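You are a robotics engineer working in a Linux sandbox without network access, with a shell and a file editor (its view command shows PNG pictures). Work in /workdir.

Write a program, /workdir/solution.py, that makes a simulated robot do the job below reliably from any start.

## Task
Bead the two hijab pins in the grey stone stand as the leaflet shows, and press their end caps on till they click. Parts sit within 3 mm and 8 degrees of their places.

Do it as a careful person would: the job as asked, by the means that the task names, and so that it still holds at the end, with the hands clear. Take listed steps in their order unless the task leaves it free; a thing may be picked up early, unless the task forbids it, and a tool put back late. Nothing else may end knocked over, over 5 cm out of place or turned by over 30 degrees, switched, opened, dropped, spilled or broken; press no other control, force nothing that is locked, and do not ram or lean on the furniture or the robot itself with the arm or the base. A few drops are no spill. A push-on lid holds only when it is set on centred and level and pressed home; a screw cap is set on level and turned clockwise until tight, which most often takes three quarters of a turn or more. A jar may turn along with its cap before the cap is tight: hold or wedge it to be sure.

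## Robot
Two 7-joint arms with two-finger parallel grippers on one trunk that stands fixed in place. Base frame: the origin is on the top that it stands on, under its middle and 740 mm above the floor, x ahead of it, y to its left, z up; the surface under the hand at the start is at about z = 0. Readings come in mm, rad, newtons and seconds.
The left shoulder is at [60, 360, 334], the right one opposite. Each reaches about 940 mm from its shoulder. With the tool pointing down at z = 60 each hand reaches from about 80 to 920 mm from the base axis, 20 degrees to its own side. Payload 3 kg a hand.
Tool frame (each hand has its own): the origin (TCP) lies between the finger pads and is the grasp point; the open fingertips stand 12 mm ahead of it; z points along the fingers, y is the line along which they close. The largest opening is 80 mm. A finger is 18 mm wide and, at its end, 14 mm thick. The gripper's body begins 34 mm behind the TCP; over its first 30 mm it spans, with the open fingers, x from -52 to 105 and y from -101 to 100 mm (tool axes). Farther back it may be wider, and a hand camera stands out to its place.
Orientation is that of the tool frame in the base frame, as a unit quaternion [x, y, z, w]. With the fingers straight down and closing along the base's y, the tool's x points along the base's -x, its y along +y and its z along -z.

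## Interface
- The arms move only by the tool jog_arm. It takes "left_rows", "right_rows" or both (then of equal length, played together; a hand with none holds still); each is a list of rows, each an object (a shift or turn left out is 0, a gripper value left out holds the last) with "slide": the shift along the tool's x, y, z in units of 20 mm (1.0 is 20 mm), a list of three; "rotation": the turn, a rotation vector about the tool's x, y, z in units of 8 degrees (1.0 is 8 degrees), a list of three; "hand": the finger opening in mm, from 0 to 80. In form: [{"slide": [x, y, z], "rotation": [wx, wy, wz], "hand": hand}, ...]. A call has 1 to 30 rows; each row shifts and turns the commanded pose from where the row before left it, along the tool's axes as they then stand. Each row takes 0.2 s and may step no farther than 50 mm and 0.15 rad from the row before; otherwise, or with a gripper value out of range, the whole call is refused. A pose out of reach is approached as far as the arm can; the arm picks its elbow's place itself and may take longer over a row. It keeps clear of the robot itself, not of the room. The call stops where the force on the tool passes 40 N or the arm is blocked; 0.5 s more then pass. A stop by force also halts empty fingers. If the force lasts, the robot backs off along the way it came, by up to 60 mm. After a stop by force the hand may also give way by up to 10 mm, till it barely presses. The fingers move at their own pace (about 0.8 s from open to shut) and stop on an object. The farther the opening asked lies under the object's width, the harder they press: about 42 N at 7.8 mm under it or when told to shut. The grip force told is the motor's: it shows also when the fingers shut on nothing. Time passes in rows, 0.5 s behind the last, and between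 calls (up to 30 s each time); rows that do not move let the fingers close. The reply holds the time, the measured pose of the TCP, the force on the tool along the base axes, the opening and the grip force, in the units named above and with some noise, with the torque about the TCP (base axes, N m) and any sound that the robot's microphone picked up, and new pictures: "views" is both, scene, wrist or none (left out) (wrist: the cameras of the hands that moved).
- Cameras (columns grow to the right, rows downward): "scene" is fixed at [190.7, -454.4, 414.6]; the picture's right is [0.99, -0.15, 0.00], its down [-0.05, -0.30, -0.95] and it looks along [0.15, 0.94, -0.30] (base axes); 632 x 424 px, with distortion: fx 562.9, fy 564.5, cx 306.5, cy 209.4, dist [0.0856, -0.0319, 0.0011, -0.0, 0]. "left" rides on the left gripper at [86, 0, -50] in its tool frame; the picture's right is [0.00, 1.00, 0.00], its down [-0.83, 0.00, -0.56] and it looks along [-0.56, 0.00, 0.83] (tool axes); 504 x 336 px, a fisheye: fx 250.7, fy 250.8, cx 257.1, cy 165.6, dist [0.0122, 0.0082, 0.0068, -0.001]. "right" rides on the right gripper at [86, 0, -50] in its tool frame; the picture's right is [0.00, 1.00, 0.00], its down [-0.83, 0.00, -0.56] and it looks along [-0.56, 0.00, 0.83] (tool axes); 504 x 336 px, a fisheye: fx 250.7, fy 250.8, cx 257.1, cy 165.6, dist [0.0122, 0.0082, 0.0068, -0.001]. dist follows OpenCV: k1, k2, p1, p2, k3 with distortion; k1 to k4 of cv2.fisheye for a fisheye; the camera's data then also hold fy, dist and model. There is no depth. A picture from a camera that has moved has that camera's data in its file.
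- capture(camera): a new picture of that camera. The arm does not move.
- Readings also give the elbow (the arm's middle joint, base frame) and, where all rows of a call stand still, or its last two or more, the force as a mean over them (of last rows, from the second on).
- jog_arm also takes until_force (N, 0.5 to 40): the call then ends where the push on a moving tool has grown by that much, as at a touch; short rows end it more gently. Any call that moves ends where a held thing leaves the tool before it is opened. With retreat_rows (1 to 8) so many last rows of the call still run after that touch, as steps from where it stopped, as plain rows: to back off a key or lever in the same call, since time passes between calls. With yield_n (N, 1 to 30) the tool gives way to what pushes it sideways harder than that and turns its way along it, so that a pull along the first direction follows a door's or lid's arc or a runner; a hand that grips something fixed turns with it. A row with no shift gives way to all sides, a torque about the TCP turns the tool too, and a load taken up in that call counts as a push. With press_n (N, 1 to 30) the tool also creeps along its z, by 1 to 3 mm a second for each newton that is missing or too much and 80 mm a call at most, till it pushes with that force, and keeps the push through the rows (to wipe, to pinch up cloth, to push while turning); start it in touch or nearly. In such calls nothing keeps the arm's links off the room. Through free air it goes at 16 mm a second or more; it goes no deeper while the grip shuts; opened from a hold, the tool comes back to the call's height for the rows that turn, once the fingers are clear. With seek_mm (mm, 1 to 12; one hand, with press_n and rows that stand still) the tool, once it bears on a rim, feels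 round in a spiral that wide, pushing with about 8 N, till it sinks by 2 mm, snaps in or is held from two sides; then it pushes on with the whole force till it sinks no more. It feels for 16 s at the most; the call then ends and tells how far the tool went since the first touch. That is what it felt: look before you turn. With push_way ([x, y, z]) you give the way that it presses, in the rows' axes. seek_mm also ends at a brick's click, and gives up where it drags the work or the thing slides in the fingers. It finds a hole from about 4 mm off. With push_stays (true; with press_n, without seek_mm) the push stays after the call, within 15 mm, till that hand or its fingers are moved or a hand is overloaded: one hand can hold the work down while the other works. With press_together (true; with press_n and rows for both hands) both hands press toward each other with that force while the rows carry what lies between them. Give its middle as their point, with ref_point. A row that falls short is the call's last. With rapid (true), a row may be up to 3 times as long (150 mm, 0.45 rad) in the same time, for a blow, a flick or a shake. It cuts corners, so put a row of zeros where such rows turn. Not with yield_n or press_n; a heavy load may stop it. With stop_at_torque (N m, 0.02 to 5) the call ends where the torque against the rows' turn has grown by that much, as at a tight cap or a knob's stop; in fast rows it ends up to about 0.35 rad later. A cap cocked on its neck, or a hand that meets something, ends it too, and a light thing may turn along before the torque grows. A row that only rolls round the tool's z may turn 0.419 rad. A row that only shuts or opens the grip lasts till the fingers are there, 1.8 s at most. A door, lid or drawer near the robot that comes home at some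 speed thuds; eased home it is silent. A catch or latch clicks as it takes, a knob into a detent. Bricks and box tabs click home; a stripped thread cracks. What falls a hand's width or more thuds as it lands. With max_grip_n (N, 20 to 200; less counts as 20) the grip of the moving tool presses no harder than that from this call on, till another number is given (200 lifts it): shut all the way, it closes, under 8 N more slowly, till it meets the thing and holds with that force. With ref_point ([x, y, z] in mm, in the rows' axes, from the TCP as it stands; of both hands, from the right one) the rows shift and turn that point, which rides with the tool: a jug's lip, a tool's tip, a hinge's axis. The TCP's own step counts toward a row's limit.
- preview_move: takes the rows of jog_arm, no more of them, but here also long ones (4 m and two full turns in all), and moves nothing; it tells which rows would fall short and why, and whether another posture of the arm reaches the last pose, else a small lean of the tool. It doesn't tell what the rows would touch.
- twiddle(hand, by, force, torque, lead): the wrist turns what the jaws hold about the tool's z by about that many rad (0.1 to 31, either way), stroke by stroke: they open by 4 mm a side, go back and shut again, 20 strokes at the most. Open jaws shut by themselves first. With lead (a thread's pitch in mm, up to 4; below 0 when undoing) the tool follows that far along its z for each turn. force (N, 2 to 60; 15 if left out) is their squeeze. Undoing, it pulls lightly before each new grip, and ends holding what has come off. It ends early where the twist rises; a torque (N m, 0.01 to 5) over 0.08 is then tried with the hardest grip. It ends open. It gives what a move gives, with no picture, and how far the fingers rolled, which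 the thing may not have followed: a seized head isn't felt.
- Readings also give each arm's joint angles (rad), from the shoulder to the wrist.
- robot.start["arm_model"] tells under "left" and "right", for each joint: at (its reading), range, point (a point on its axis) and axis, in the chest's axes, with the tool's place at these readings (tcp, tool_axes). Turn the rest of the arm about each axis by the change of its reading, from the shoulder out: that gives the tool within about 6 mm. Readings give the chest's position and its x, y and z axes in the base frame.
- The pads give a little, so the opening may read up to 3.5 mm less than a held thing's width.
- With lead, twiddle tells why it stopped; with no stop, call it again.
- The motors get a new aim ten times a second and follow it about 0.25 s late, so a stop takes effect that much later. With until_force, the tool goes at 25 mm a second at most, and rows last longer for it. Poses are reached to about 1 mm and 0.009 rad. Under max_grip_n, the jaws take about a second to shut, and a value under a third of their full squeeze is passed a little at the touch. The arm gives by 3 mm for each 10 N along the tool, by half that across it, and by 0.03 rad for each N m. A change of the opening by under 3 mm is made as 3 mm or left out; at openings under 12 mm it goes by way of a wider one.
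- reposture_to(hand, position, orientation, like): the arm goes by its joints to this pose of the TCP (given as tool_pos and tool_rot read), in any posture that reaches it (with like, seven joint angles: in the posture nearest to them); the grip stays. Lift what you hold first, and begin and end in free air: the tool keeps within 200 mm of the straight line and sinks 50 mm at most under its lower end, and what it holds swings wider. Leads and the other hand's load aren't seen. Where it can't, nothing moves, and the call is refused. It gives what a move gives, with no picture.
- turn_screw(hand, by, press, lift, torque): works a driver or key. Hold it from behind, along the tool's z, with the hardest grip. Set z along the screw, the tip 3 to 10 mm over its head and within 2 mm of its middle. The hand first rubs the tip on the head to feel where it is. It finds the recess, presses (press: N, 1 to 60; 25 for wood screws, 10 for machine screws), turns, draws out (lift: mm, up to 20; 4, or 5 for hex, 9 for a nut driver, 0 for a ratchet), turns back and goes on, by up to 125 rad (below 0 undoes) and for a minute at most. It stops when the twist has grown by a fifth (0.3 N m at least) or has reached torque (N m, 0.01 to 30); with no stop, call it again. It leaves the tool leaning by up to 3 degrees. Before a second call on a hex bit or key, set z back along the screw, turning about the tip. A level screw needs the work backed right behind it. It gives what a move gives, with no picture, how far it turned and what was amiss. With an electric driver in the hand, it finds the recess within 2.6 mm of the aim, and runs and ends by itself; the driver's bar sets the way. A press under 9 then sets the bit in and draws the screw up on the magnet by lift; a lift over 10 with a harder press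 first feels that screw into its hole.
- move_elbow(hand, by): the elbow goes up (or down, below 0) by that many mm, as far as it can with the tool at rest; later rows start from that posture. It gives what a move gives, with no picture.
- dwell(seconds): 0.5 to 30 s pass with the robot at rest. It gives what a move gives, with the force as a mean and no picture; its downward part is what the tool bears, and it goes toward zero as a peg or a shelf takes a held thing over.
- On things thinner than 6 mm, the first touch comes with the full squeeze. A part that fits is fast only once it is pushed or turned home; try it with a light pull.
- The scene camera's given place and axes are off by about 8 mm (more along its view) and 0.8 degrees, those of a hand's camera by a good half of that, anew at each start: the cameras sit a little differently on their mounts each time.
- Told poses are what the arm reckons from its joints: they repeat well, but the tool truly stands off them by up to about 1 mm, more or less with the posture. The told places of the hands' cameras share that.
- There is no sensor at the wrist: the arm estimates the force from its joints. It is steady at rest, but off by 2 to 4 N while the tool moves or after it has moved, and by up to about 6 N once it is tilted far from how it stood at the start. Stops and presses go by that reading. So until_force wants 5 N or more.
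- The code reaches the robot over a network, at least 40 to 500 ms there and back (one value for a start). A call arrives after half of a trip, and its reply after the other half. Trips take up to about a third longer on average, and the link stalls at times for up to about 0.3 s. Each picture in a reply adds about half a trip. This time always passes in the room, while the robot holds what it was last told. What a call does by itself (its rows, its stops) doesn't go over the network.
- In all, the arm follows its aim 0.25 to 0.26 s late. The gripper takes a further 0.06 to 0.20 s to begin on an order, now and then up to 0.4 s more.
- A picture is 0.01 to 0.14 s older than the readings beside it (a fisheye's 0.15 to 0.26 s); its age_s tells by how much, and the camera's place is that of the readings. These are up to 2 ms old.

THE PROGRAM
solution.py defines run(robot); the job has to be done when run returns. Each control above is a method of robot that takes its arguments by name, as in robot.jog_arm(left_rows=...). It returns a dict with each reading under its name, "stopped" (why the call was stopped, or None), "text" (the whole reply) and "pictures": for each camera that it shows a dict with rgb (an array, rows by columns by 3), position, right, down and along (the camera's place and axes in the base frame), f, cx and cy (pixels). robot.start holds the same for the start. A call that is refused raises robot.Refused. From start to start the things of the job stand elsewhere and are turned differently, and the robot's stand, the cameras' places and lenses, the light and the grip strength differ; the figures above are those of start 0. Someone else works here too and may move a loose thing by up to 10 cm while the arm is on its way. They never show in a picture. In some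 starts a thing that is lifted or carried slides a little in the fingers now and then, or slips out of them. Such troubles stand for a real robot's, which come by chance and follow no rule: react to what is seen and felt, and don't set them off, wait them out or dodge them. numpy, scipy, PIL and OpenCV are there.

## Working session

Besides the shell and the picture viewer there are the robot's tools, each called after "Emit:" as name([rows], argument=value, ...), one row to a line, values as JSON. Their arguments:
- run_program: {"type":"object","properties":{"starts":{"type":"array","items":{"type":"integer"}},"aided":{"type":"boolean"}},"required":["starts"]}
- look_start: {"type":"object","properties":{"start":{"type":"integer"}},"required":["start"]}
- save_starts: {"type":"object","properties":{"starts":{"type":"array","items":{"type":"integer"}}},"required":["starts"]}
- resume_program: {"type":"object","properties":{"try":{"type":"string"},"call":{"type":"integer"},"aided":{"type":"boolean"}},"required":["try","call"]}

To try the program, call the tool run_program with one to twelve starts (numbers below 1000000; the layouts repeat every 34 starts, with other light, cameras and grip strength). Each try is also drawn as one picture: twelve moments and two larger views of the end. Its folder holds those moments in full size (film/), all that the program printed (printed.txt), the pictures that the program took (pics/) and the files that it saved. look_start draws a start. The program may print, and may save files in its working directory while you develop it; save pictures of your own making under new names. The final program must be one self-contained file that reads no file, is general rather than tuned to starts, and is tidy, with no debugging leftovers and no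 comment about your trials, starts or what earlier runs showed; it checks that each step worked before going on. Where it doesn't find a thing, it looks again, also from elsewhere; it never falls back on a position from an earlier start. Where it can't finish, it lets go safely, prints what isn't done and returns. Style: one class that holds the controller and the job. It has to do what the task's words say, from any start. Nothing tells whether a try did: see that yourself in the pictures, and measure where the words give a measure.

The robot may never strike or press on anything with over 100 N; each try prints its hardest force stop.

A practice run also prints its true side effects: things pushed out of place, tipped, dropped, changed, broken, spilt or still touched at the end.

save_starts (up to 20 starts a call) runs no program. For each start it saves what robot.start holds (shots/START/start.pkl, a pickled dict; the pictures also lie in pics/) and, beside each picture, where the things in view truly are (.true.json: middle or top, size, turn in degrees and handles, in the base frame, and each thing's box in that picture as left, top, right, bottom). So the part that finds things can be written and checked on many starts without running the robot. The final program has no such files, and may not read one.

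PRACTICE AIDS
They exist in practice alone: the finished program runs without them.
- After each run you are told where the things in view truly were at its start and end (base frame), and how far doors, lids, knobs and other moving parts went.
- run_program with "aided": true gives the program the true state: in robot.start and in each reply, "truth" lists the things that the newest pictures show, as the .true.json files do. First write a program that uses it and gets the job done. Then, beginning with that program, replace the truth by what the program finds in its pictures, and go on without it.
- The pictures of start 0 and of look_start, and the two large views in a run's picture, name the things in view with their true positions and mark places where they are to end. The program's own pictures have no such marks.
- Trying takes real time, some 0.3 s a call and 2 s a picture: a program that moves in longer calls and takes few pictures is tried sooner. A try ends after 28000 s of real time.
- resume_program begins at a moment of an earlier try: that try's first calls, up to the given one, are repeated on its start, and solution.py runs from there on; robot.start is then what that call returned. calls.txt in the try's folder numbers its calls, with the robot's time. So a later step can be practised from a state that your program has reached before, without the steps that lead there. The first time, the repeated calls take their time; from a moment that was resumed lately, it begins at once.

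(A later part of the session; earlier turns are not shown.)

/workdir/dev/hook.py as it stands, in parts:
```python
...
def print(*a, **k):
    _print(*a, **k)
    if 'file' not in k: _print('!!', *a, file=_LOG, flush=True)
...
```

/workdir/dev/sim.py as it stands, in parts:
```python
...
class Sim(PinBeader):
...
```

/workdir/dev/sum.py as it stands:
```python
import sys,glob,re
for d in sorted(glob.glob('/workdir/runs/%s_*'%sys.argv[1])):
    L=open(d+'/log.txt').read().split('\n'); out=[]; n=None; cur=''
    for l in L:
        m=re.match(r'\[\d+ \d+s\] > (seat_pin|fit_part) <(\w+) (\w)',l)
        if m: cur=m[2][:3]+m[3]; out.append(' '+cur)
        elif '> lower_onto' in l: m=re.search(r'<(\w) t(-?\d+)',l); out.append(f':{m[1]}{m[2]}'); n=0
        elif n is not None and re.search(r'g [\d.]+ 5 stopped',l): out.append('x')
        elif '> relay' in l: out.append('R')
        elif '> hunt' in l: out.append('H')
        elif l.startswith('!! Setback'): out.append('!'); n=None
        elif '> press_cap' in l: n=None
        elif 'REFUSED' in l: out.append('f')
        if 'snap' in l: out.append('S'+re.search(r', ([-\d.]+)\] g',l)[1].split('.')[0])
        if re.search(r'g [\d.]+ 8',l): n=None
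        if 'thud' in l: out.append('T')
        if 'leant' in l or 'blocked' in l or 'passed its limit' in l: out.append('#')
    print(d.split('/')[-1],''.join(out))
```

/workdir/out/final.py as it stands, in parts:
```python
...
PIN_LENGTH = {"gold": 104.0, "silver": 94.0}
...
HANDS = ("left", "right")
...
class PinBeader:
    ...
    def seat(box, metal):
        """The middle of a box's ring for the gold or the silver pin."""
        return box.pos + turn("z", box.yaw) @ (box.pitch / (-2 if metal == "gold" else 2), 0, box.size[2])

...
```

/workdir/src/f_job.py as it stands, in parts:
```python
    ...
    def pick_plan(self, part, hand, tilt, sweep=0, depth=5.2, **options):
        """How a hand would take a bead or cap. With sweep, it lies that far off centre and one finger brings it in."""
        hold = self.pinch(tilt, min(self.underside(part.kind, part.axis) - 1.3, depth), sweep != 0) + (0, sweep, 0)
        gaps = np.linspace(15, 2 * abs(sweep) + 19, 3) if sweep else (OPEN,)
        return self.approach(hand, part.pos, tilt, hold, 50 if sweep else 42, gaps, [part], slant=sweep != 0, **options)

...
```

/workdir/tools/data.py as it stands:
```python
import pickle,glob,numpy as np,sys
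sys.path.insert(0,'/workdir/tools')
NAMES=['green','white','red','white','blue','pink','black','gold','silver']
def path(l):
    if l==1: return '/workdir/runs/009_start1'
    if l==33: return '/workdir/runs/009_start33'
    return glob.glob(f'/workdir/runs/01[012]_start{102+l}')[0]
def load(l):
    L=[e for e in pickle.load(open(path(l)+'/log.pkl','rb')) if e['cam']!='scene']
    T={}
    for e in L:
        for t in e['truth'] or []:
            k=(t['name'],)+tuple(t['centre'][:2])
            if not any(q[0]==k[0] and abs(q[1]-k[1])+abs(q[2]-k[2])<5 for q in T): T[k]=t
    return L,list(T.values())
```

View /workdir/out/v.png

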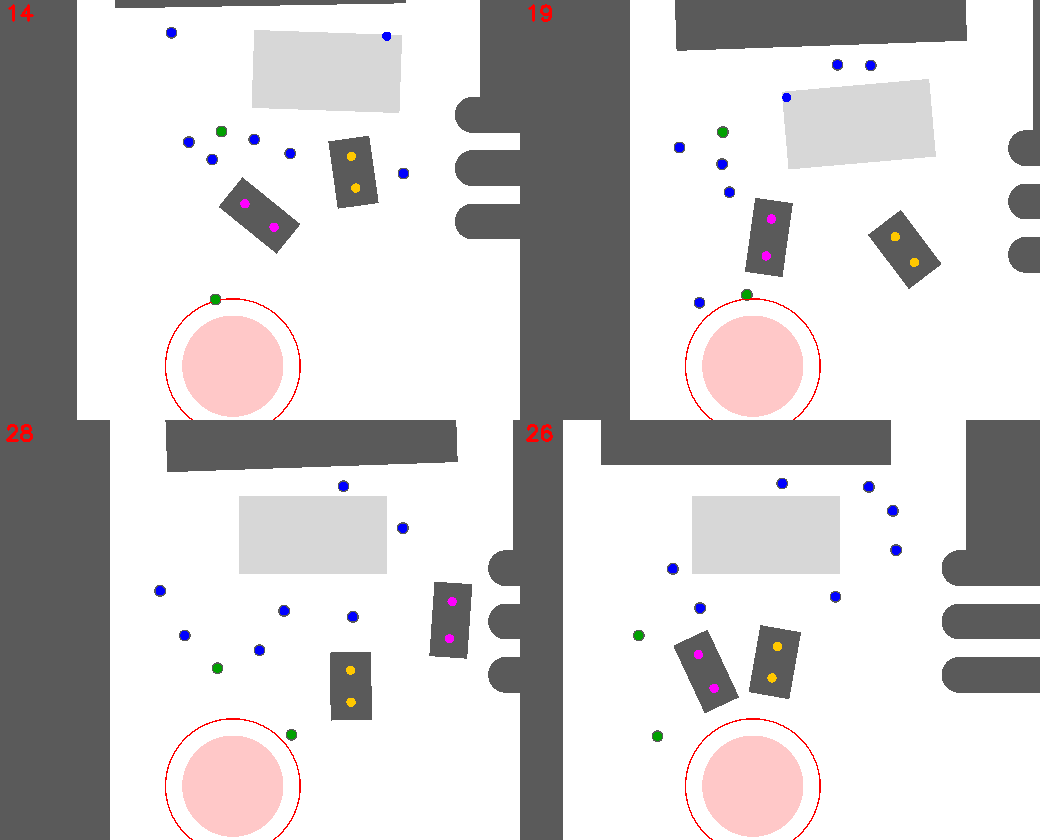

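Emit:
run_program(starts=[17,16,18,20,21,23,24,25,33], aided=true)

```text
start 17: the program ran to its end; ended at 548 s after 468 calls; force stops 0; side effects: none; picture: runs/027_start17/film.png
truly, at the start (base frame, mm): pin stand middle [277.0, 276.0, 26.0], turned -157.0 degrees; hijab pin middle [235.0, 95.0, 55.0], turned -88.0 degrees; bead middle [289.0, 174.0, 5.0], turned -117.0 degrees; bead middle [362.0, 423.0, 5.0], turned -46.0 degrees; bead middle [188.0, 231.0, 5.0], turned -39.0 degrees; bead middle [455.0, 155.0, 10.0], turned 134.0 degrees; hijab pin middle [283.0, 97.0, 50.0], turned -88.0 degrees; bead middle [326.0, 187.0, 5.0], turned -1.0 degrees; bead middle [423.0, 67.0, 5.0], turned -121.0 degrees; bead middle [500.0, 103.0, 5.0], turned -99.0 degrees; end cap middle [281.0, 349.0, 7.0], turned 115.0 degrees; end cap middle [415.0, 414.0, 7.0], turned -176.0 degrees; leaflet middle [636.0, 196.0, 133.0], turned -92.0 degrees; rolled hijab middle [387.0, -50.0, 46.0], turned -115.0 degrees; bead board middle [440.0, 238.0, 3.0], turned -91.0 degrees; rolled hijab middle [387.0, -130.0, 46.0], turned 44.0 degrees
truly, at the end (base frame, mm): pin stand middle [277.0, 276.0, 26.0], turned -157.0 degrees; hijab pin middle [302.0, 287.0, 57.0], turned 10.0 degrees; bead middle [302.0, 286.0, 66.0], turned -141.0 degrees; bead middle [302.0, 287.0, 76.0], turned -75.0 degrees; bead middle [303.0, 287.0, 86.0], turned 24.0 degrees; bead middle [303.0, 287.0, 96.0], turned 153.0 degrees; hijab pin middle [251.0, 265.0, 52.0], turned -67.0 degrees; bead middle [251.0, 265.0, 66.0], turned -79.0 degrees; bead middle [251.0, 265.0, 76.0], turned 101.0 degrees; bead middle [251.0, 266.0, 86.0], turned -7.0 degrees; end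 cap middle [302.0, 287.0, 109.0], turned 91.0 degrees; end cap middle [251.0, 265.0, 99.0], turned 134.0 degrees; rolled hijab middle [307.0, -130.0, 46.0], turned -23.0 degrees; rolled hijab middle [387.0, -130.0, 46.0], turned 44.0 degrees; rolled hijab middle [227.0, -130.0, 46.0], turned -90.0 degrees; rolled hijab middle [307.0, -50.0, 46.0], turned 178.0 degrees
Setback: the gold cap slipped from the fingers.
Both pins are beaded and capped.
cpu 38

start 16: the program ran to its end; ended at 555 s after 449 calls; force stops 0; side effects: none; picture: runs/027_start16/film.png
truly, at the start (base frame, mm): pin stand middle [268.0, 277.0, 26.0], turned 139.0 degrees; hijab pin middle [216.0, 154.0, 55.0], turned -79.0 degrees; bead middle [359.0, 128.0, 5.0], turned 13.0 degrees; bead middle [494.0, 205.0, 10.0], turned 13.0 degrees; bead middle [299.0, 457.0, 5.0], turned -96.0 degrees; bead middle [566.0, 335.0, 5.0], turned -80.0 degrees; hijab pin middle [263.0, 163.0, 50.0], turned -79.0 degrees; bead middle [496.0, 70.0, 5.0], turned 171.0 degrees; bead middle [544.0, 212.0, 10.0], turned -84.0 degrees; bead middle [536.0, 131.0, 5.0], turned -88.0 degrees; end cap middle [202.0, 360.0, 7.0], turned -175.0 degrees; end cap middle [420.0, 465.0, 7.0], turned -29.0 degrees; leaflet middle [696.0, 250.0, 133.0], turned -91.0 degrees; rolled hijab middle [437.0, 0.0, 46.0], turned -115.0 degrees; rolled hijab middle [437.0, -80.0, 46.0], turned 44.0 degrees; rolled hijab middle [357.0, 0.0, 46.0], turned 178.0 degrees
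truly, at the end (base frame, mm): pin stand middle [268.0, 277.0, 26.0], turned 139.0 degrees; hijab pin middle [289.0, 258.0, 57.0], turned -18.0 degrees; bead middle [289.0, 259.0, 66.0], turned 11.0 degrees; bead middle [290.0, 258.0, 96.0], turned 53.0 degrees; bead middle [289.0, 257.0, 86.0], turned -144.0 degrees; bead middle [289.0, 258.0, 76.0], turned -32.0 degrees; hijab pin middle [247.0, 295.0, 52.0], turned -141.0 degrees; bead middle [247.0, 294.0, 66.0], turned 121.0 degrees; bead middle [247.0, 295.0, 76.0], turned 119.0 degrees; bead middle [247.0, 295.0, 86.0], turned -98.0 degrees; end cap middle [289.0, 258.0, 109.0], turned 144.0 degrees; end cap middle [247.0, 295.0, 99.0], turned -48.0 degrees; rolled hijab middle [357.0, -80.0, 46.0], turned -23.0 degrees; rolled hijab middle [277.0, -80.0, 46.0], turned -90.0 degrees; rolled hijab middle [437.0, -80.0, 46.0], turned 44.0 degrees; bamboo organiser middle [336.0, -270.0, 32.0], turned -90.0 degrees
Setback: the left arm did not get through.
Both pins are beaded and capped.
cpu 40

start 18: the program ran to its end; ended at 712 s after 461 calls; force stops 0; side effects: none; picture: runs/027_start18/film.png
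truly, at the start (base frame, mm): pin stand middle [143.0, 202.0, 26.0], turned 144.0 degrees; hijab pin middle [253.0, 123.0, 55.0], turned -86.0 degrees; bead middle [358.0, 186.0, 5.0], turned 129.0 degrees; bead middle [432.0, 464.0, 5.0], turned 72.0 degrees; bead middle [464.0, 409.0, 5.0], turned -79.0 degrees; bead middle [316.0, 52.0, 5.0], turned 45.0 degrees; hijab pin middle [301.0, 126.0, 50.0], turned -86.0 degrees; bead middle [291.0, 324.0, 5.0], turned -80.0 degrees; bead middle [411.0, 271.0, 10.0], turned 95.0 degrees; bead middle [364.0, 428.0, 5.0], turned -18.0 degrees; end cap middle [195.0, 314.0, 7.0], turned -128.0 degrees; end cap middle [308.0, 376.0, 7.0], turned 69.0 degrees; leaflet middle [644.0, 258.0, 133.0], turned -90.0 degrees; rolled hijab middle [387.0, -50.0, 46.0], turned -115.0 degrees; bead board middle [450.0, 232.0, 3.0], turned -83.0 degrees; rolled hijab middle [387.0, -130.0, 46.0], turned 44.0 degrees
truly, at the end (base frame, mm): pin stand middle [143.0, 202.0, 26.0], turned 144.0 degrees; hijab pin middle [166.0, 186.0, 57.0], turned 112.0 degrees; bead middle [166.0, 185.0, 66.0], turned 68.0 degrees; bead middle [166.0, 186.0, 76.0], turned 110.0 degrees; bead middle [165.0, 186.0, 86.0], turned -20.0 degrees; bead middle [165.0, 186.0, 96.0], turned 103.0 degrees; hijab pin middle [120.0, 218.0, 52.0], turned -24.0 degrees; bead middle [120.0, 218.0, 66.0], turned -149.0 degrees; bead middle [120.0, 218.0, 76.0], turned -1.0 degrees; bead middle [120.0, 217.0, 86.0], turned -18.0 degrees; end cap middle [166.0, 186.0, 109.0], turned -129.0 degrees; end cap middle [120.0, 218.0, 99.0], turned 8.0 degrees; rolled hijab middle [307.0, -130.0, 46.0], turned -23.0 degrees; rolled hijab middle [387.0, -130.0, 46.0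], turned 44.0 degrees; rolled hijab middle [227.0, -130.0, 46.0], turned -90.0 degrees; rolled hijab middle [307.0, -50.0, 46.0], turned 178.0 degrees
Both pins are beaded and capped.
cpu 55

start 20: the program ran to its end; ended at 531 s after 433 calls; force stops 0; side effects: none; picture: runs/027_start20/film.png
truly, at the start (base frame, mm): pin stand middle [280.0, 381.0, 26.0], turned -101.0 degrees; hijab pin middle [285.0, 146.0, 55.0], turned -66.0 degrees; bead middle [409.0, 425.0, 10.0], turned -169.0 degrees; bead middle [477.0, 382.0, 10.0], turned -12.0 degrees; bead middle [428.0, 163.0, 5.0], turned 86.0 degrees; bead middle [502.0, 122.0, 5.0], turned -120.0 degrees; hijab pin middle [329.0, 165.0, 50.0], turned -66.0 degrees; bead middle [350.0, 391.0, 5.0], turned -175.0 degrees; bead middle [491.0, 178.0, 5.0], turned 64.0 degrees; bead middle [358.0, 293.0, 5.0], turned -116.0 degrees; end cap middle [370.0, 536.0, 7.0], turned 146.0 degrees; end cap middle [509.0, 515.0, 7.0], turned 8.0 degrees; rolled hijab middle [437.0, 0.0, 46.0], turned -115.0 degrees; rolled hijab middle [437.0, -80.0, 46.0], turned 44.0 degrees; rolled hijab middle [357.0, 0.0, 46.0], turned 178.0 degrees; long divider middle [509.0, -145.0, 35.0], turned -90.0 degrees
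truly, at the end (base frame, mm): pin stand middle [280.0, 381.0, 26.0], turned -101.0 degrees; hijab pin middle [286.0, 408.0, 57.0], turned 72.0 degrees; bead middle [286.0, 408.0, 66.0], turned -139.0 degrees; bead middle [285.0, 408.0, 76.0], turned 60.0 degrees; bead middle [286.0, 408.0, 86.0], turned 114.0 degrees; bead middle [287.0, 408.0, 96.0], turned -94.0 degrees; hijab pin middle [275.0, 353.0, 52.0], turned -163.0 degrees; bead middle [275.0, 353.0, 66.0], turned 121.0 degrees; bead middle [274.0, 354.0, 76.0], turned 32.0 degrees; bead middle [275.0, 353.0, 86.0], turned -154.0 degrees; end cap middle [286.0, 408.0, 109.0], turned -83.0 degrees; end cap middle [275.0, 353.0, 99.0], turned 78.0 degrees; rolled hijab middle [357.0, -80.0, 46.0], turned -23.0 degrees; rolled hijab middle [277.0, -80.0, 46.0], turned -90.0 degrees; rolled hijab middle [437.0, -80.0, 46.0], turned 44.0 degrees; bamboo organiser middle [336.0, -270.0, 32.0], turned -90.0 degrees
Both pins are beaded and capped.
cpu 35

start 21: the program ran to its end; ended at 557 s after 471 calls; force stops 0; side effects: none; picture: runs/027_start21/film.png
truly, at the start (base frame, mm): pin stand middle [303.0, 420.0, 26.0], turned -81.0 degrees; hijab pin middle [203.0, 153.0, 55.0], turned -67.0 degrees; bead middle [398.0, 66.0, 5.0], turned 11.0 degrees; bead middle [526.0, 362.0, 10.0], turned -75.0 degrees; bead middle [375.0, 162.0, 5.0], turned -171.0 degrees; bead middle [538.0, 194.0, 10.0], turned -70.0 degrees; hijab pin middle [247.0, 172.0, 50.0], turned -67.0 degrees; bead middle [472.0, 409.0, 5.0], turned -58.0 degrees; bead middle [570.0, 267.0, 5.0], turned 36.0 degrees; bead middle [427.0, 354.0, 10.0], turned -87.0 degrees; end cap middle [315.0, 253.0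, 7.0], turned 7.0 degrees; end cap middle [312.0, 318.0, 7.0], turned 103.0 degrees; rolled hijab middle [437.0, -50.0, 46.0], turned -115.0 degrees; leaflet middle [691.0, 270.0, 133.0], turned -90.0 degrees; rolled hijab middle [437.0, -130.0, 46.0], turned 44.0 degrees; long divider middle [544.0, -195.0, 35.0], turned -90.0 degrees
truly, at the end (base frame, mm): pin stand middle [303.0, 420.0, 26.0], turned -81.0 degrees; hijab pin middle [298.0, 448.0, 57.0], turned 10.0 degrees; bead middle [298.0, 448.0, 66.0], turned -180.0 degrees; bead middle [298.0, 447.0, 96.0], turned -63.0 degrees; bead middle [297.0, 447.0, 86.0], turned -133.0 degrees; bead middle [298.0, 448.0, 76.0], turned 30.0 degrees; hijab pin middle [308.0, 393.0, 52.0], turned -64.0 degrees; bead middle [308.0, 392.0, 66.0], turned -80.0 degrees; bead middle [308.0, 392.0, 76.0], turned 106.0 degrees; bead middle [308.0, 392.0, 86.0], turned -55.0 degrees; end cap middle [298.0, 448.0, 109.0], turned -7.0 degrees; end cap middle [308.0, 393.0, 99.0], turned 93.0 degrees; rolled hijab middle [357.0, -130.0, 46.0], turned -23.0 degrees; rolled hijab middle [277.0, -130.0, 46.0], turned -90.0 degrees; rolled hijab middle [437.0, -130.0, 46.0], turned 44.0 degrees; rolled hijab middle [357.0, -50.0, 46.0], turned 178.0 degrees
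Setback: the fingers did not close rightly on the gold cap.
Both pins are beaded and capped.
cpu 37

start 23: the program ran to its end; ended at 630 s after 480 calls; force stops 0; side effects: none; picture: runs/027_start23/film.png
truly, at the start (base frame, mm): pin stand middle [466.0, 443.0, 26.0], turned -91.0 degrees; hijab pin middle [295.0, 216.0, 55.0], turned -120.0 degrees; bead middle [555.0, 102.0, 5.0], turned -135.0 degrees; bead middle [408.0, 361.0, 5.0], turned -138.0 degrees; bead middle [262.0, 399.0, 5.0], turned 143.0 degrees; bead middle [518.0, 396.0, 5.0], turned -165.0 degrees; hijab pin middle [336.0, 192.0, 50.0], turned -120.0 degrees; bead middle [518.0, 158.0, 10.0], turned 141.0 degrees; bead middle [448.0, 296.0, 10.0], turned 150.0 degrees; bead middle [434.0, 77.0, 5.0], turned -116.0 degrees; end cap middle [185.0, 266.0, 7.0], turned -61.0 degrees; end cap middle [302.0, 422.0, 7.0], turned -125.0 degrees; rolled hijab middle [437.0, -50.0, 46.0], turned -115.0 degrees; rolled hijab middle [357.0, -50.0, 46.0], turned 178.0 degrees; bead board middle [487.0, 240.0, 3.0], turned -90.0 degrees; leaflet middle [697.0, 278.0, 133.0], turned -90.0 degrees
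truly, at the end (base frame, mm): pin stand middle [466.0, 443.0, 26.0], turned -91.0 degrees; hijab pin middle [466.0, 471.0, 57.0], turned -91.0 degrees; bead middle [466.0, 471.0, 66.0], turned -114.0 degrees; bead middle [466.0, 471.0, 76.0], turned -157.0 degrees; bead middle [466.0, 471.0, 86.0], turned 11.0 degrees; bead middle [466.0, 470.0, 96.0], turned 109.0 degrees; bead middle [466.0, 414.0, 66.0], turned -109.0 degrees; bead middle [466.0, 415.0, 76.0], turned -179.0 degrees; bead middle [466.0, 414.0, 86.0], turned -116.0 degrees; end cap middle [466.0, 471.0, 109.0], turned -116.0 degrees; end cap middle [466.0, 415.0, 99.0], turned -155.0 degrees; rolled hijab middle [357.0, -130.0, 46.0], turned -23.0 degrees; rolled hijab middle [277.0, -130.0, 46.0], turned -90.0 degrees; rolled hijab middle [437.0, -130.0, 46.0], turned 44.0 degrees; rolled hijab middle [357.0, -50.0, 46.0], turned 178.0 degrees; rolled hijab middle [277.0, -50.0, 46.0], turned 111.0 degrees
Setback: the left arm did not get through.
Setback: the black bead slipped from the fingers.
Both pins are beaded and capped.
cpu 44

start 24: the program ran to its end; ended at 475 s after 443 calls; force stops 0; side effects: none; picture: runs/027_start24/film.png
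truly, at the start (base frame, mm): pin stand middle [311.0, 283.0, 26.0], turned 8.0 degrees; hijab pin middle [314.0, 201.0, 55.0], turned -92.0 degrees; bead middle [353.0, 119.0, 5.0], turned 75.0 degrees; bead middle [571.0, 320.0, 5.0], turned -170.0 degrees; bead middle [424.0, 475.0, 5.0], turned -128.0 degrees; bead middle [365.0, 486.0, 5.0], turned -63.0 degrees; hijab pin middle [362.0, 200.0, 50.0], turned -92.0 degrees; bead middle [327.0, 449.0, 5.0], turned 155.0 degrees; bead middle [478.0, 117.0, 5.0], turned 63.0 degrees; bead middle [241.0, 141.0, 5.0], turned 66.0 degrees; end cap middle [248.0, 492.0, 7.0], turned -107.0 degrees; end cap middle [259.0, 403.0, 7.0], turned -124.0 degrees; rolled hijab middle [437.0, 0.0, 46.0], turned -115.0 degrees; rolled hijab middle [437.0, -80.0, 46.0], turned 44.0 degrees; long divider middle [544.0, -145.0, 35.0], turned -90.0 degrees; long divider middle [509.0, -145.0, 35.0], turned -90.0 degrees
truly, at the end (base frame, mm): pin stand middle [311.0, 283.0, 26.0], turned 8.0 degrees; hijab pin middle [283.0, 280.0, 57.0], turned 163.0 degrees; bead middle [284.0, 281.0, 66.0], turned 126.0 degrees; bead middle [283.0, 280.0, 96.0], turned -19.0 degrees; bead middle [283.0, 280.0, 86.0], turned -145.0 degrees; bead middle [283.0, 280.0, 76.0], turned -117.0 degrees; hijab pin middle [339.0, 287.0, 52.0], turned -171.0 degrees; bead middle [340.0, 288.0, 66.0], turned 106.0 degrees; bead middle [340.0, 287.0, 76.0], turned 24.0 degrees; bead middle [339.0, 288.0, 86.0], turned 126.0 degrees; end cap middle [283.0, 280.0, 109.0], turned -127.0 degrees; end cap middle [339.0, 287.0, 99.0], turned 177.0 degrees; rolled hijab middle [357.0, -80.0, 46.0], turned -23.0 degrees; rolled hijab middle [277.0, -80.0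, 46.0], turned -90.0 degrees; rolled hijab middle [437.0, -80.0, 46.0], turned 44.0 degrees; bamboo organiser middle [336.0, -270.0, 32.0], turned -90.0 degrees
Both pins are beaded and capped.
cpu 32

start 25: the program ran to its end; ended at 561 s after 468 calls; force stops 0; side effects: none; picture: runs/027_start25/film.png
truly, at the start (base frame, mm): pin stand middle [262.0, 250.0, 26.0], turned 99.0 degrees; hijab pin middle [240.0, 133.0, 55.0], turned -81.0 degrees; bead middle [512.0, 429.0, 5.0], turned 64.0 degrees; bead middle [518.0, 75.0, 5.0], turned 16.0 degrees; bead middle [536.0, 379.0, 5.0], turned -85.0 degrees; bead middle [479.0, 184.0, 10.0], turned 134.0 degrees; hijab pin middle [288.0, 141.0, 50.0], turned -81.0 degrees; bead middle [369.0, 152.0, 5.0], turned -172.0 degrees; bead middle [480.0, 146.0, 10.0], turned -85.0 degrees; bead middle [418.0, 82.0, 5.0], turned 138.0 degrees; end cap middle [182.0, 264.0, 7.0], turned 110.0 degrees; end cap middle [392.0, 209.0, 7.0], turned 66.0 degrees; rolled hijab middle [437.0, -50.0, 46.0], turned -115.0 degrees; rolled hijab middle [357.0, -50.0, 46.0], turned 178.0 degrees; rolled hijab middle [437.0, -130.0, 46.0], turned 44.0 degrees; rolled hijab middle [357.0, -130.0, 46.0], turned -23.0 degrees
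truly, at the end (base frame, mm): pin stand middle [262.0, 250.0, 26.0], turned 99.0 degrees; hijab pin middle [265.0, 222.0, 57.0], turned 173.0 degrees; bead middle [265.0, 222.0, 66.0], turned 44.0 degrees; bead middle [265.0, 223.0, 76.0], turned -47.0 degrees; bead middle [266.0, 223.0, 86.0], turned 90.0 degrees; bead middle [266.0, 223.0, 96.0], turned -176.0 degrees; hijab pin middle [257.0, 278.0, 52.0], turned -32.0 degrees; bead middle [257.0, 278.0, 66.0], turned -162.0 degrees; bead middle [257.0, 279.0, 76.0], turned -123.0 degrees; bead middle [258.0, 278.0, 86.0], turned 129.0 degrees; end cap middle [265.0, 222.0, 109.0], turned 159.0 degrees; end cap middle [257.0, 278.0, 99.0], turned 85.0 degrees; rolled hijab middle [357.0, -130.0, 46.0], turned -23.0 degrees; rolled hijab middle [277.0, -130.0, 46.0], turned -90.0 degrees; rolled hijab middle [437.0, -130.0, 46.0], turned 44.0 degrees; rolled hijab middle [357.0, -50.0, 46.0], turned 178.0 degrees
Setback: the silver cap slipped from the fingers.
Both pins are beaded and capped.
cpu 36

start 33: the program ran to its end; ended at 710 s after 470 calls; force stops 0; side effects: none; picture: runs/027_start33/film.png
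truly, at the start (base frame, mm): pin stand middle [208.0, 270.0, 26.0], turned 22.0 degrees; hijab pin middle [233.0, 125.0, 55.0], turned -71.0 degrees; bead middle [323.0, 17.0, 5.0], turned 170.0 degrees; bead middle [320.0, 496.0, 5.0], turned 17.0 degrees; bead middle [508.0, 206.0, 5.0], turned 128.0 degrees; bead middle [432.0, 118.0, 7.0], turned 9.0 degrees; hijab pin middle [278.0, 140.0, 50.0], turned -71.0 degrees; bead middle [331.0, 326.0, 5.0], turned 144.0 degrees; bead middle [348.0, 64.0, 5.0], turned 120.0 degrees; bead middle [360.0, 412.0, 5.0], turned -20.0 degrees; end cap middle [236.0, 408.0, 7.0], turned -25.0 degrees; end cap middle [236.0, 345.0, 7.0], turned 54.0 degrees; leaflet middle [642.0, 298.0, 133.0], turned -91.0 degrees; rolled hijab middle [387.0, -50.0, 46.0], turned -115.0 degrees; bead board middle [437.0, 240.0, 3.0], turned -90.0 degrees; rolled hijab middle [387.0, -130.0, 46.0], turned 44.0 degrees
truly, at the end (base frame, mm): pin stand middle [208.0, 270.0, 26.0], turned 21.0 degrees; hijab pin middle [182.0, 260.0, 57.0], turned 28.0 degrees; bead middle [182.0, 260.0, 66.0], turned -10.0 degrees; bead middle [183.0, 260.0, 76.0], turned 32.0 degrees; bead middle [183.0, 259.0, 86.0], turned -134.0 degrees; bead middle [182.0, 261.0, 96.0], turned -167.0 degrees; hijab pin middle [234.0, 280.0, 52.0], turned 56.0 degrees; bead middle [234.0, 280.0, 66.0], turned 177.0 degrees; bead middle [234.0, 280.0, 76.0], turned -157.0 degrees; bead middle [234.0, 280.0, 86.0], turned -42.0 degrees; end cap middle [182.0, 260.0, 109.0], turned -74.0 degrees; end cap middle [234.0, 280.0, 99.0], turned -5.0 degrees; rolled hijab middle [307.0, -130.0, 46.0], turned -23.0 degrees; rolled hijab middle [387.0, -130.0, 46.0], turned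 44.0 degrees; rolled hijab middle [227.0, -130.0, 46.0], turned -90.0 degrees; rolled hijab middle [307.0, -50.0, 46.0], turned 178.0 degrees
Both pins are beaded and capped.
cpu 41
```

```bash
cd /workdir; wc -l src/* solution.py | tail -2; python3 dev/sum.py 027; for s in 17 23 25; do echo == $s; grep -B7 -A1 "slipped" runs/027_start$s/log.txt | cut -c1-170; done
```

```text
  1536 solution.py
  2979 total
027_start16  golp:r25 silp:r0x greb:r25 blub:r25 whib:r35 pinb:r25 redb:l25 blab:r15 whib:r25 golcf! golcR:l35S7 silc:l35xS12
027_start17  golp:r25x silp:r25x greb:r15 blub:r45 whib:l25 pinb:r25 redb:l45 blab:r35 whib:r25 golcT! golcH:l35xS8 silc:l45S-1
027_start18  golp:r25x silp:r-15x greb:r25 blub:r25 whib:l35 pinb:r25 redb:l35 blab:r25 whib:r15 golc:r45xxS10 silc:r25S9
027_start20  golp:r25 silp:r25x greb:l35 blub:l35 whib:l35 pinb:r25x redb:l35 blab:l35 whib:l25 golc:l45xS12 silc:l45S11
027_start21  golp:r25x silp:r25 greb:r25 blub:l25 whib:r25 pinb:r35 redb:r25 blab:r25 whib:r35 golc! golcH:l35xS8 silc:l35S9
027_start23  golpf! golp:l35x silp:l25x greb:l35 blub:l25 whib:l35 pinb:l25 redb:l35 blab! blabH:l35 whib:l35 golc:l35xxxS7 silc:l35xS7
027_start24  golp:r25x silp:r25x greb:r15 blub:l25 whibH:l25 pinb:l25 redb:l25 blab:l25 whib:l35 golc:l35xS7 silc:l35xxS11
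027_start25  golp:r25x silp:r25x greb:l25 blub:r25 whib:r25 pinb:r25 redb:l25 blab:r25 whib:r25 golcR:l35xS8 silc! silcH:r35xS15
027_start33  golp:r35x silp:r25xx greb:r35 blub:r25 whib:l45 pinb:r15 redb:r35 blab:l35 whibR:r35 golc:l45xS8 silc:l45xS9
== 17
    .379 jog l [281.5 348.8  30.9] F [1.9, -0.9, 0.6] g 24.1 
    .380 jog l [282.5 349.8  18.3] F [0.4, -1.1, 1.7] g 24.1 7
    .381 jog l [282.1 349.3  18.2] F [0.4, -1.7, 1.2] g 11.9 
    .382 jog l [281.4 349.   59.3] F [0.7, -1.0, 0.0] g 11.9 
[382 451s] > hover <l t35 h210 c0.1 p[303. 288. 108.] y0>
    .383 rep l [314.1 349.8  93.6] F [0.7, -0.7, -0.4] g 11.9 
    .384 rep l [368.6 348.8 145.3] F [0.7, -1.8, -0.5] g 0.0  heard: thud stopped (left hand): the held thing left the tool; the commanded pose is now the measured one
!! Setback: the gold cap slipped from the fingers.
    .385 jog l [368.2 348.6 190.3] F [1.3, -0.3, 1.6] g 0.0 15
== 23
    .313 jog l [433.6  77.4  58.1] F [-1.1, 0.3, -0.2] g 24.1 
    .314 jog l [432.8  77.1  30. ] F [-1.2, -0.6, 0.5] g 24.1 
    .315 jog l [433.5  76.5  15.8] F [-0.5, -1.1, 1.9] g 24.1 7
    .316 jog l [433.4  76.4  15.8] F [-0.7, -1.0, 2.2] g 14.2 
    .317 jog l [433.2  76.3  58.1] F [0.7, -0.5, 0.3] g 14.2 
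[317 432s] > hover <l t25 h140 c0.2 p[465. 417.  86.] y0>
    .318 rep l [442.8 109.7  54. ] F [-0.8, 0.1, 0.9] g 0.0  stopped (left hand): the held thing left the tool; the commanded pose is now the measured one
!! Setback: the black bead slipped from the fingers.
    .319 jog l [440.9 107.9  98.7] F [-0.6, 0.1, 0.2] g 0.0 15
== 25
    .415 jog r [392.9 208.4  31.4] F [-1.7, -0.9, 1.8] g 23.6 
    .416 jog r [391.8 208.   30.3] F [-0.9, -0.5, 2.4] g 23.6 
    .417 jog r [392.1 208.2  17.2] F [-1.4, -0.4, 3.1] g 23.6 7
    .418 jog r [392.2 208.2  17.2] F [-1.3, -0.4, 3.1] g 11.6 
    .419 jog r [391.9 208.3  60.1] F [-2.2, -0.3, 2.0] g 12.0 
[419 493s] > hover <r t25 h220 c0.1 p[256. 278.  98.] y0>
    .420 rep r [392.  208.1  59. ] F [-0.7, -0.5, 2.1] g 0.0  stopped (right hand): the held thing left the tool; the commanded pose is now the measured one
!! Setback: the silver cap slipped from the fingers.
    .421 jog r [392.  208.  104.7] F [-1.1, 0.6, 1.3] g 0.0 15
```

```bash
cd /workdir; for s in 16 23; do echo == $s; grep -B4 -A5 "did not get through" runs/027_start$s/log.txt | cut -c1-330; done; echo == 21; grep -B12 -A14 "did not close" runs/027_start21/log.txt | cut -c1-190
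```

```text
== 16
   REFUSED reposture_to it found no way there; nothing moved
    .361 jog l [200.9 352.3 162.5] F [-1.6, 2.6, 0.7] g 24.1 15
    .362 jog l [205.7 359.1 145.6] F [-1.3, 1.5, 2.1] g 24.1 15
    .363 jog l [216.2 369.8 134.8] F [-0.2, 2.8, 0.1] g 24.1 15
!! Setback: the left arm did not get through.
[363 452s] > fit_part <gold cap [202.2 360.    7.2] >
[363 452s] > relay <gold cap [202.2 360.    7.2] > (<r t25 h240 c0.3 p[289. 259. 108.] y0> <r t35 h210 c0.4 p[289. 259. 108.] y0> <l t25 h150 c0.4 p[289. 259. 108.] y0> <l t35 h170 c0.4 p[289. 259. 108.] y0>)
[363 452s] > pick <gold cap [202.2 360.    7.2] > <l t52 h230 c2.5 p[202. 360.   7.] y0>
[363 452s] > tune left
[363 452s] > hover <l t52 h230 c2.5 p[202. 360.   7.] y0>
== 23
    .73 jog l [497.8 178.5 415. ] F [-0.3, -1.1, -0.3] g 2.3 15
    .74 jog l [524.3 197.8 420.1] F [-0.3, -0.7, 0.3] g 2.3 15
    .75 jog l [549.6 224.6 419. ] F [-2.1, -0.6, 0.2] g 2.3 15
    .76 jog l [570.1 257.8 409.5] F [-1.2, -0.2, 0.2] g 2.3 15
!! Setback: the left arm did not get through.
[76 126s] > seat_pin <gold pin [294.  216.3  50. ] >
[76 126s] > hover <l t35 h50 c0.9 p[465. 473.  90.] y0>
    .77 rep l [558.3 392.  351.2] F [-0.6, -1.1, 0.7] g 2.3 
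    .78 rep l [466.1 472.3 155.2] F [1.0, -0.8, 1.0] g 2.3 
    .79 jog l [470.  442.5 155.8] F [-0.9, -0.5, 1.4] g 2.3 
== 21
    .370 jog r [302.8 277.6  59. ] F [0.4, 0.9, 1.5] g 23.8 
    .373 jog r [340.  256.5  57.9] F [-1.1, -0.6, 0.8] g 23.8 
[375]   inspect <gold cap [314.6 252.8   7.2] > -> True  TRUE [315.0, 253.0, 7.0] tilt 0
[375 447s] > grasp <gold cap [314.6 252.8   7.2] > <r t25 h240 c0.7 p[314. 253.   7.] y0> [314.59 252.84   7.2 ]
    .376 jog r [314.7 251.6  59.2] F [-1.9, 2.0, 0.1] g 23.8 
    .377 jog r [313.5 253.3  31.3] F [-0.4, 0.5, 0.5] g 23.8 
    .378 jog r [314.7 251.7  29.8] F [0.3, 1.6, 1.2] g 23.8 
    .379 jog r [314.1 252.5  30.2] F [1.9, 1.0, 1.4] g 23.8 
    .380 jog r [314.3 252.1  17. ] F [-0.4, -0.4, 1.0] g 23.8 7
    .381 jog r [314.2 252.   17. ] F [-0.9, -0.5, 1.6] g 0.0 
    .382 jog r [314.2 252.   17. ] F [-0.8, -0.4, 1.5] g 24.0 
    .383 jog r [314.3 252.4  46.8] F [0.0, -0.7, 1.4] g 24.0 
!! Setback: the fingers did not close rightly on the gold cap.
    .384 jog r [314.8 252.5  91.6] F [-1.2, 0.3, -0.6] g 24.0 15
[384 458s] > fit_part <gold cap [314.6 252.8   7.2] >
[384 458s] > pick <gold cap [314.6 252.8   7.2] > <l t35 h170 c0.7 p[315. 253.   7.] y0>
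[384 458s] > tune left
[384 458s] > hover <l t35 h170 c0.7 p[315. 253.   7.] y0>
    .385 rep r [392.1  56.4 286.7] F [0.0, 2.7, 0.2] g 24.0 
    .386 rep r [ 329.7 -170.   359.7] F [0.8, 0.9, 2.0] g 24.0 
    .387 rep l [411.5 305.4 278.7] F [0.3, -0.4, 0.5] g 23.8 
    .388 rep l [313.5 253.4  58.9] F [-0.9, -1.0, 0.3] g 23.8 
    .389 jog l [337.4 271.3  59.1] F [-1.7, -0.7, -0.4] g 23.8 
    .392 jog l [330.3 227.7  59.2] F [-2.0, 0.1, 0.1] g 23.8 
[394]   inspect <gold cap [314.6 252.8   7.2] > -> False  TRUE [322.0, 189.0, 7.0] tilt 0
[394 470s] > hunt <gold cap None > left
[394 470s] > hover <l t30 h165 c0.1 p[315. 253.   0.] y0>
```

```bash
cd /workdir; cat > /tmp/t.py <<'EOF'
import sys; sys.path.insert(0,'/workdir/dev')
from sim import *
H=np.arange(0,360,5)
for l,xy in ((14,(160,386)),(19,(167,369)),(19,(155,440)),(28,(137,272))):
    S=Sim(l); p=min(S.parts,key=lambda p:np.linalg.norm(p.pos[:2]-xy))
    for mode in ('now','nostand','pinsout','noblock'):
        S=Sim(l); p=min(S.parts,key=lambda p:np.linalg.norm(p.pos[:2]-xy))
        if mode in('pinsout','noblock'):
            for m in PIN_LENGTH: S.pins[m].pos=S.seat(S.stand,m)
        if mode=='nostand': S.stand=None
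        if mode=='noblock': S.block=None
        out=[]; t=time.time()
        for lee in (0,2,5):
            ps=[pl for hand,tilt,sw in product(HANDS,(-29,-22,-10,0,10,20,27,33,39,45,52,60,68),(-30.5,-15,0,15,30.5)) if (pl:=S.pick_plan(p,hand,tilt,sw,headings=H,leeway=lee))]
            if ps: out=[f'{q.hand[0]}{q.tilt}y{q.hold[1]:.0f}h{q.heading:.0f}' for q in sorted(ps,key=lambda q:(abs(q.hold[1]),q.cost))[:6]]; break
        print(l,xy,mode,lee,len(ps),*out,round(time.time()-t,1),flush=True)
EOF
OMP_NUM_THREADS=1 python3 /tmp/t.py
```

```text
14 (160, 386) now 2 1 l52y-30h170 2.8
14 (160, 386) nostand 2 3 l52y30h220 l52y-30h165 r52y-30h165 2.6
14 (160, 386) pinsout 5 0 4.6
14 (160, 386) noblock 5 0 4.5
19 (167, 369) now 5 0 4.5
19 (167, 369) nostand 0 3 l52y30h210 l52y-30h160 r52y-30h155 1.4
19 (167, 369) pinsout 5 0 4.3
19 (167, 369) noblock 5 0 4.1
19 (155, 440) now 5 0 4.4
19 (155, 440) nostand 0 1 l52y0h175 1.5
19 (155, 440) pinsout 5 0 4.1
19 (155, 440) noblock 5 0 4.1
28 (137, 272) now 5 0 4.2
28 (137, 272) nostand 5 0 4.0
28 (137, 272) pinsout 5 0 4.0
28 (137, 272) noblock 0 16 l52y-15h90 l52y15h170 r52y15h170 r52y-15h100 l52y-30h105 l52y30h155 2.9
```

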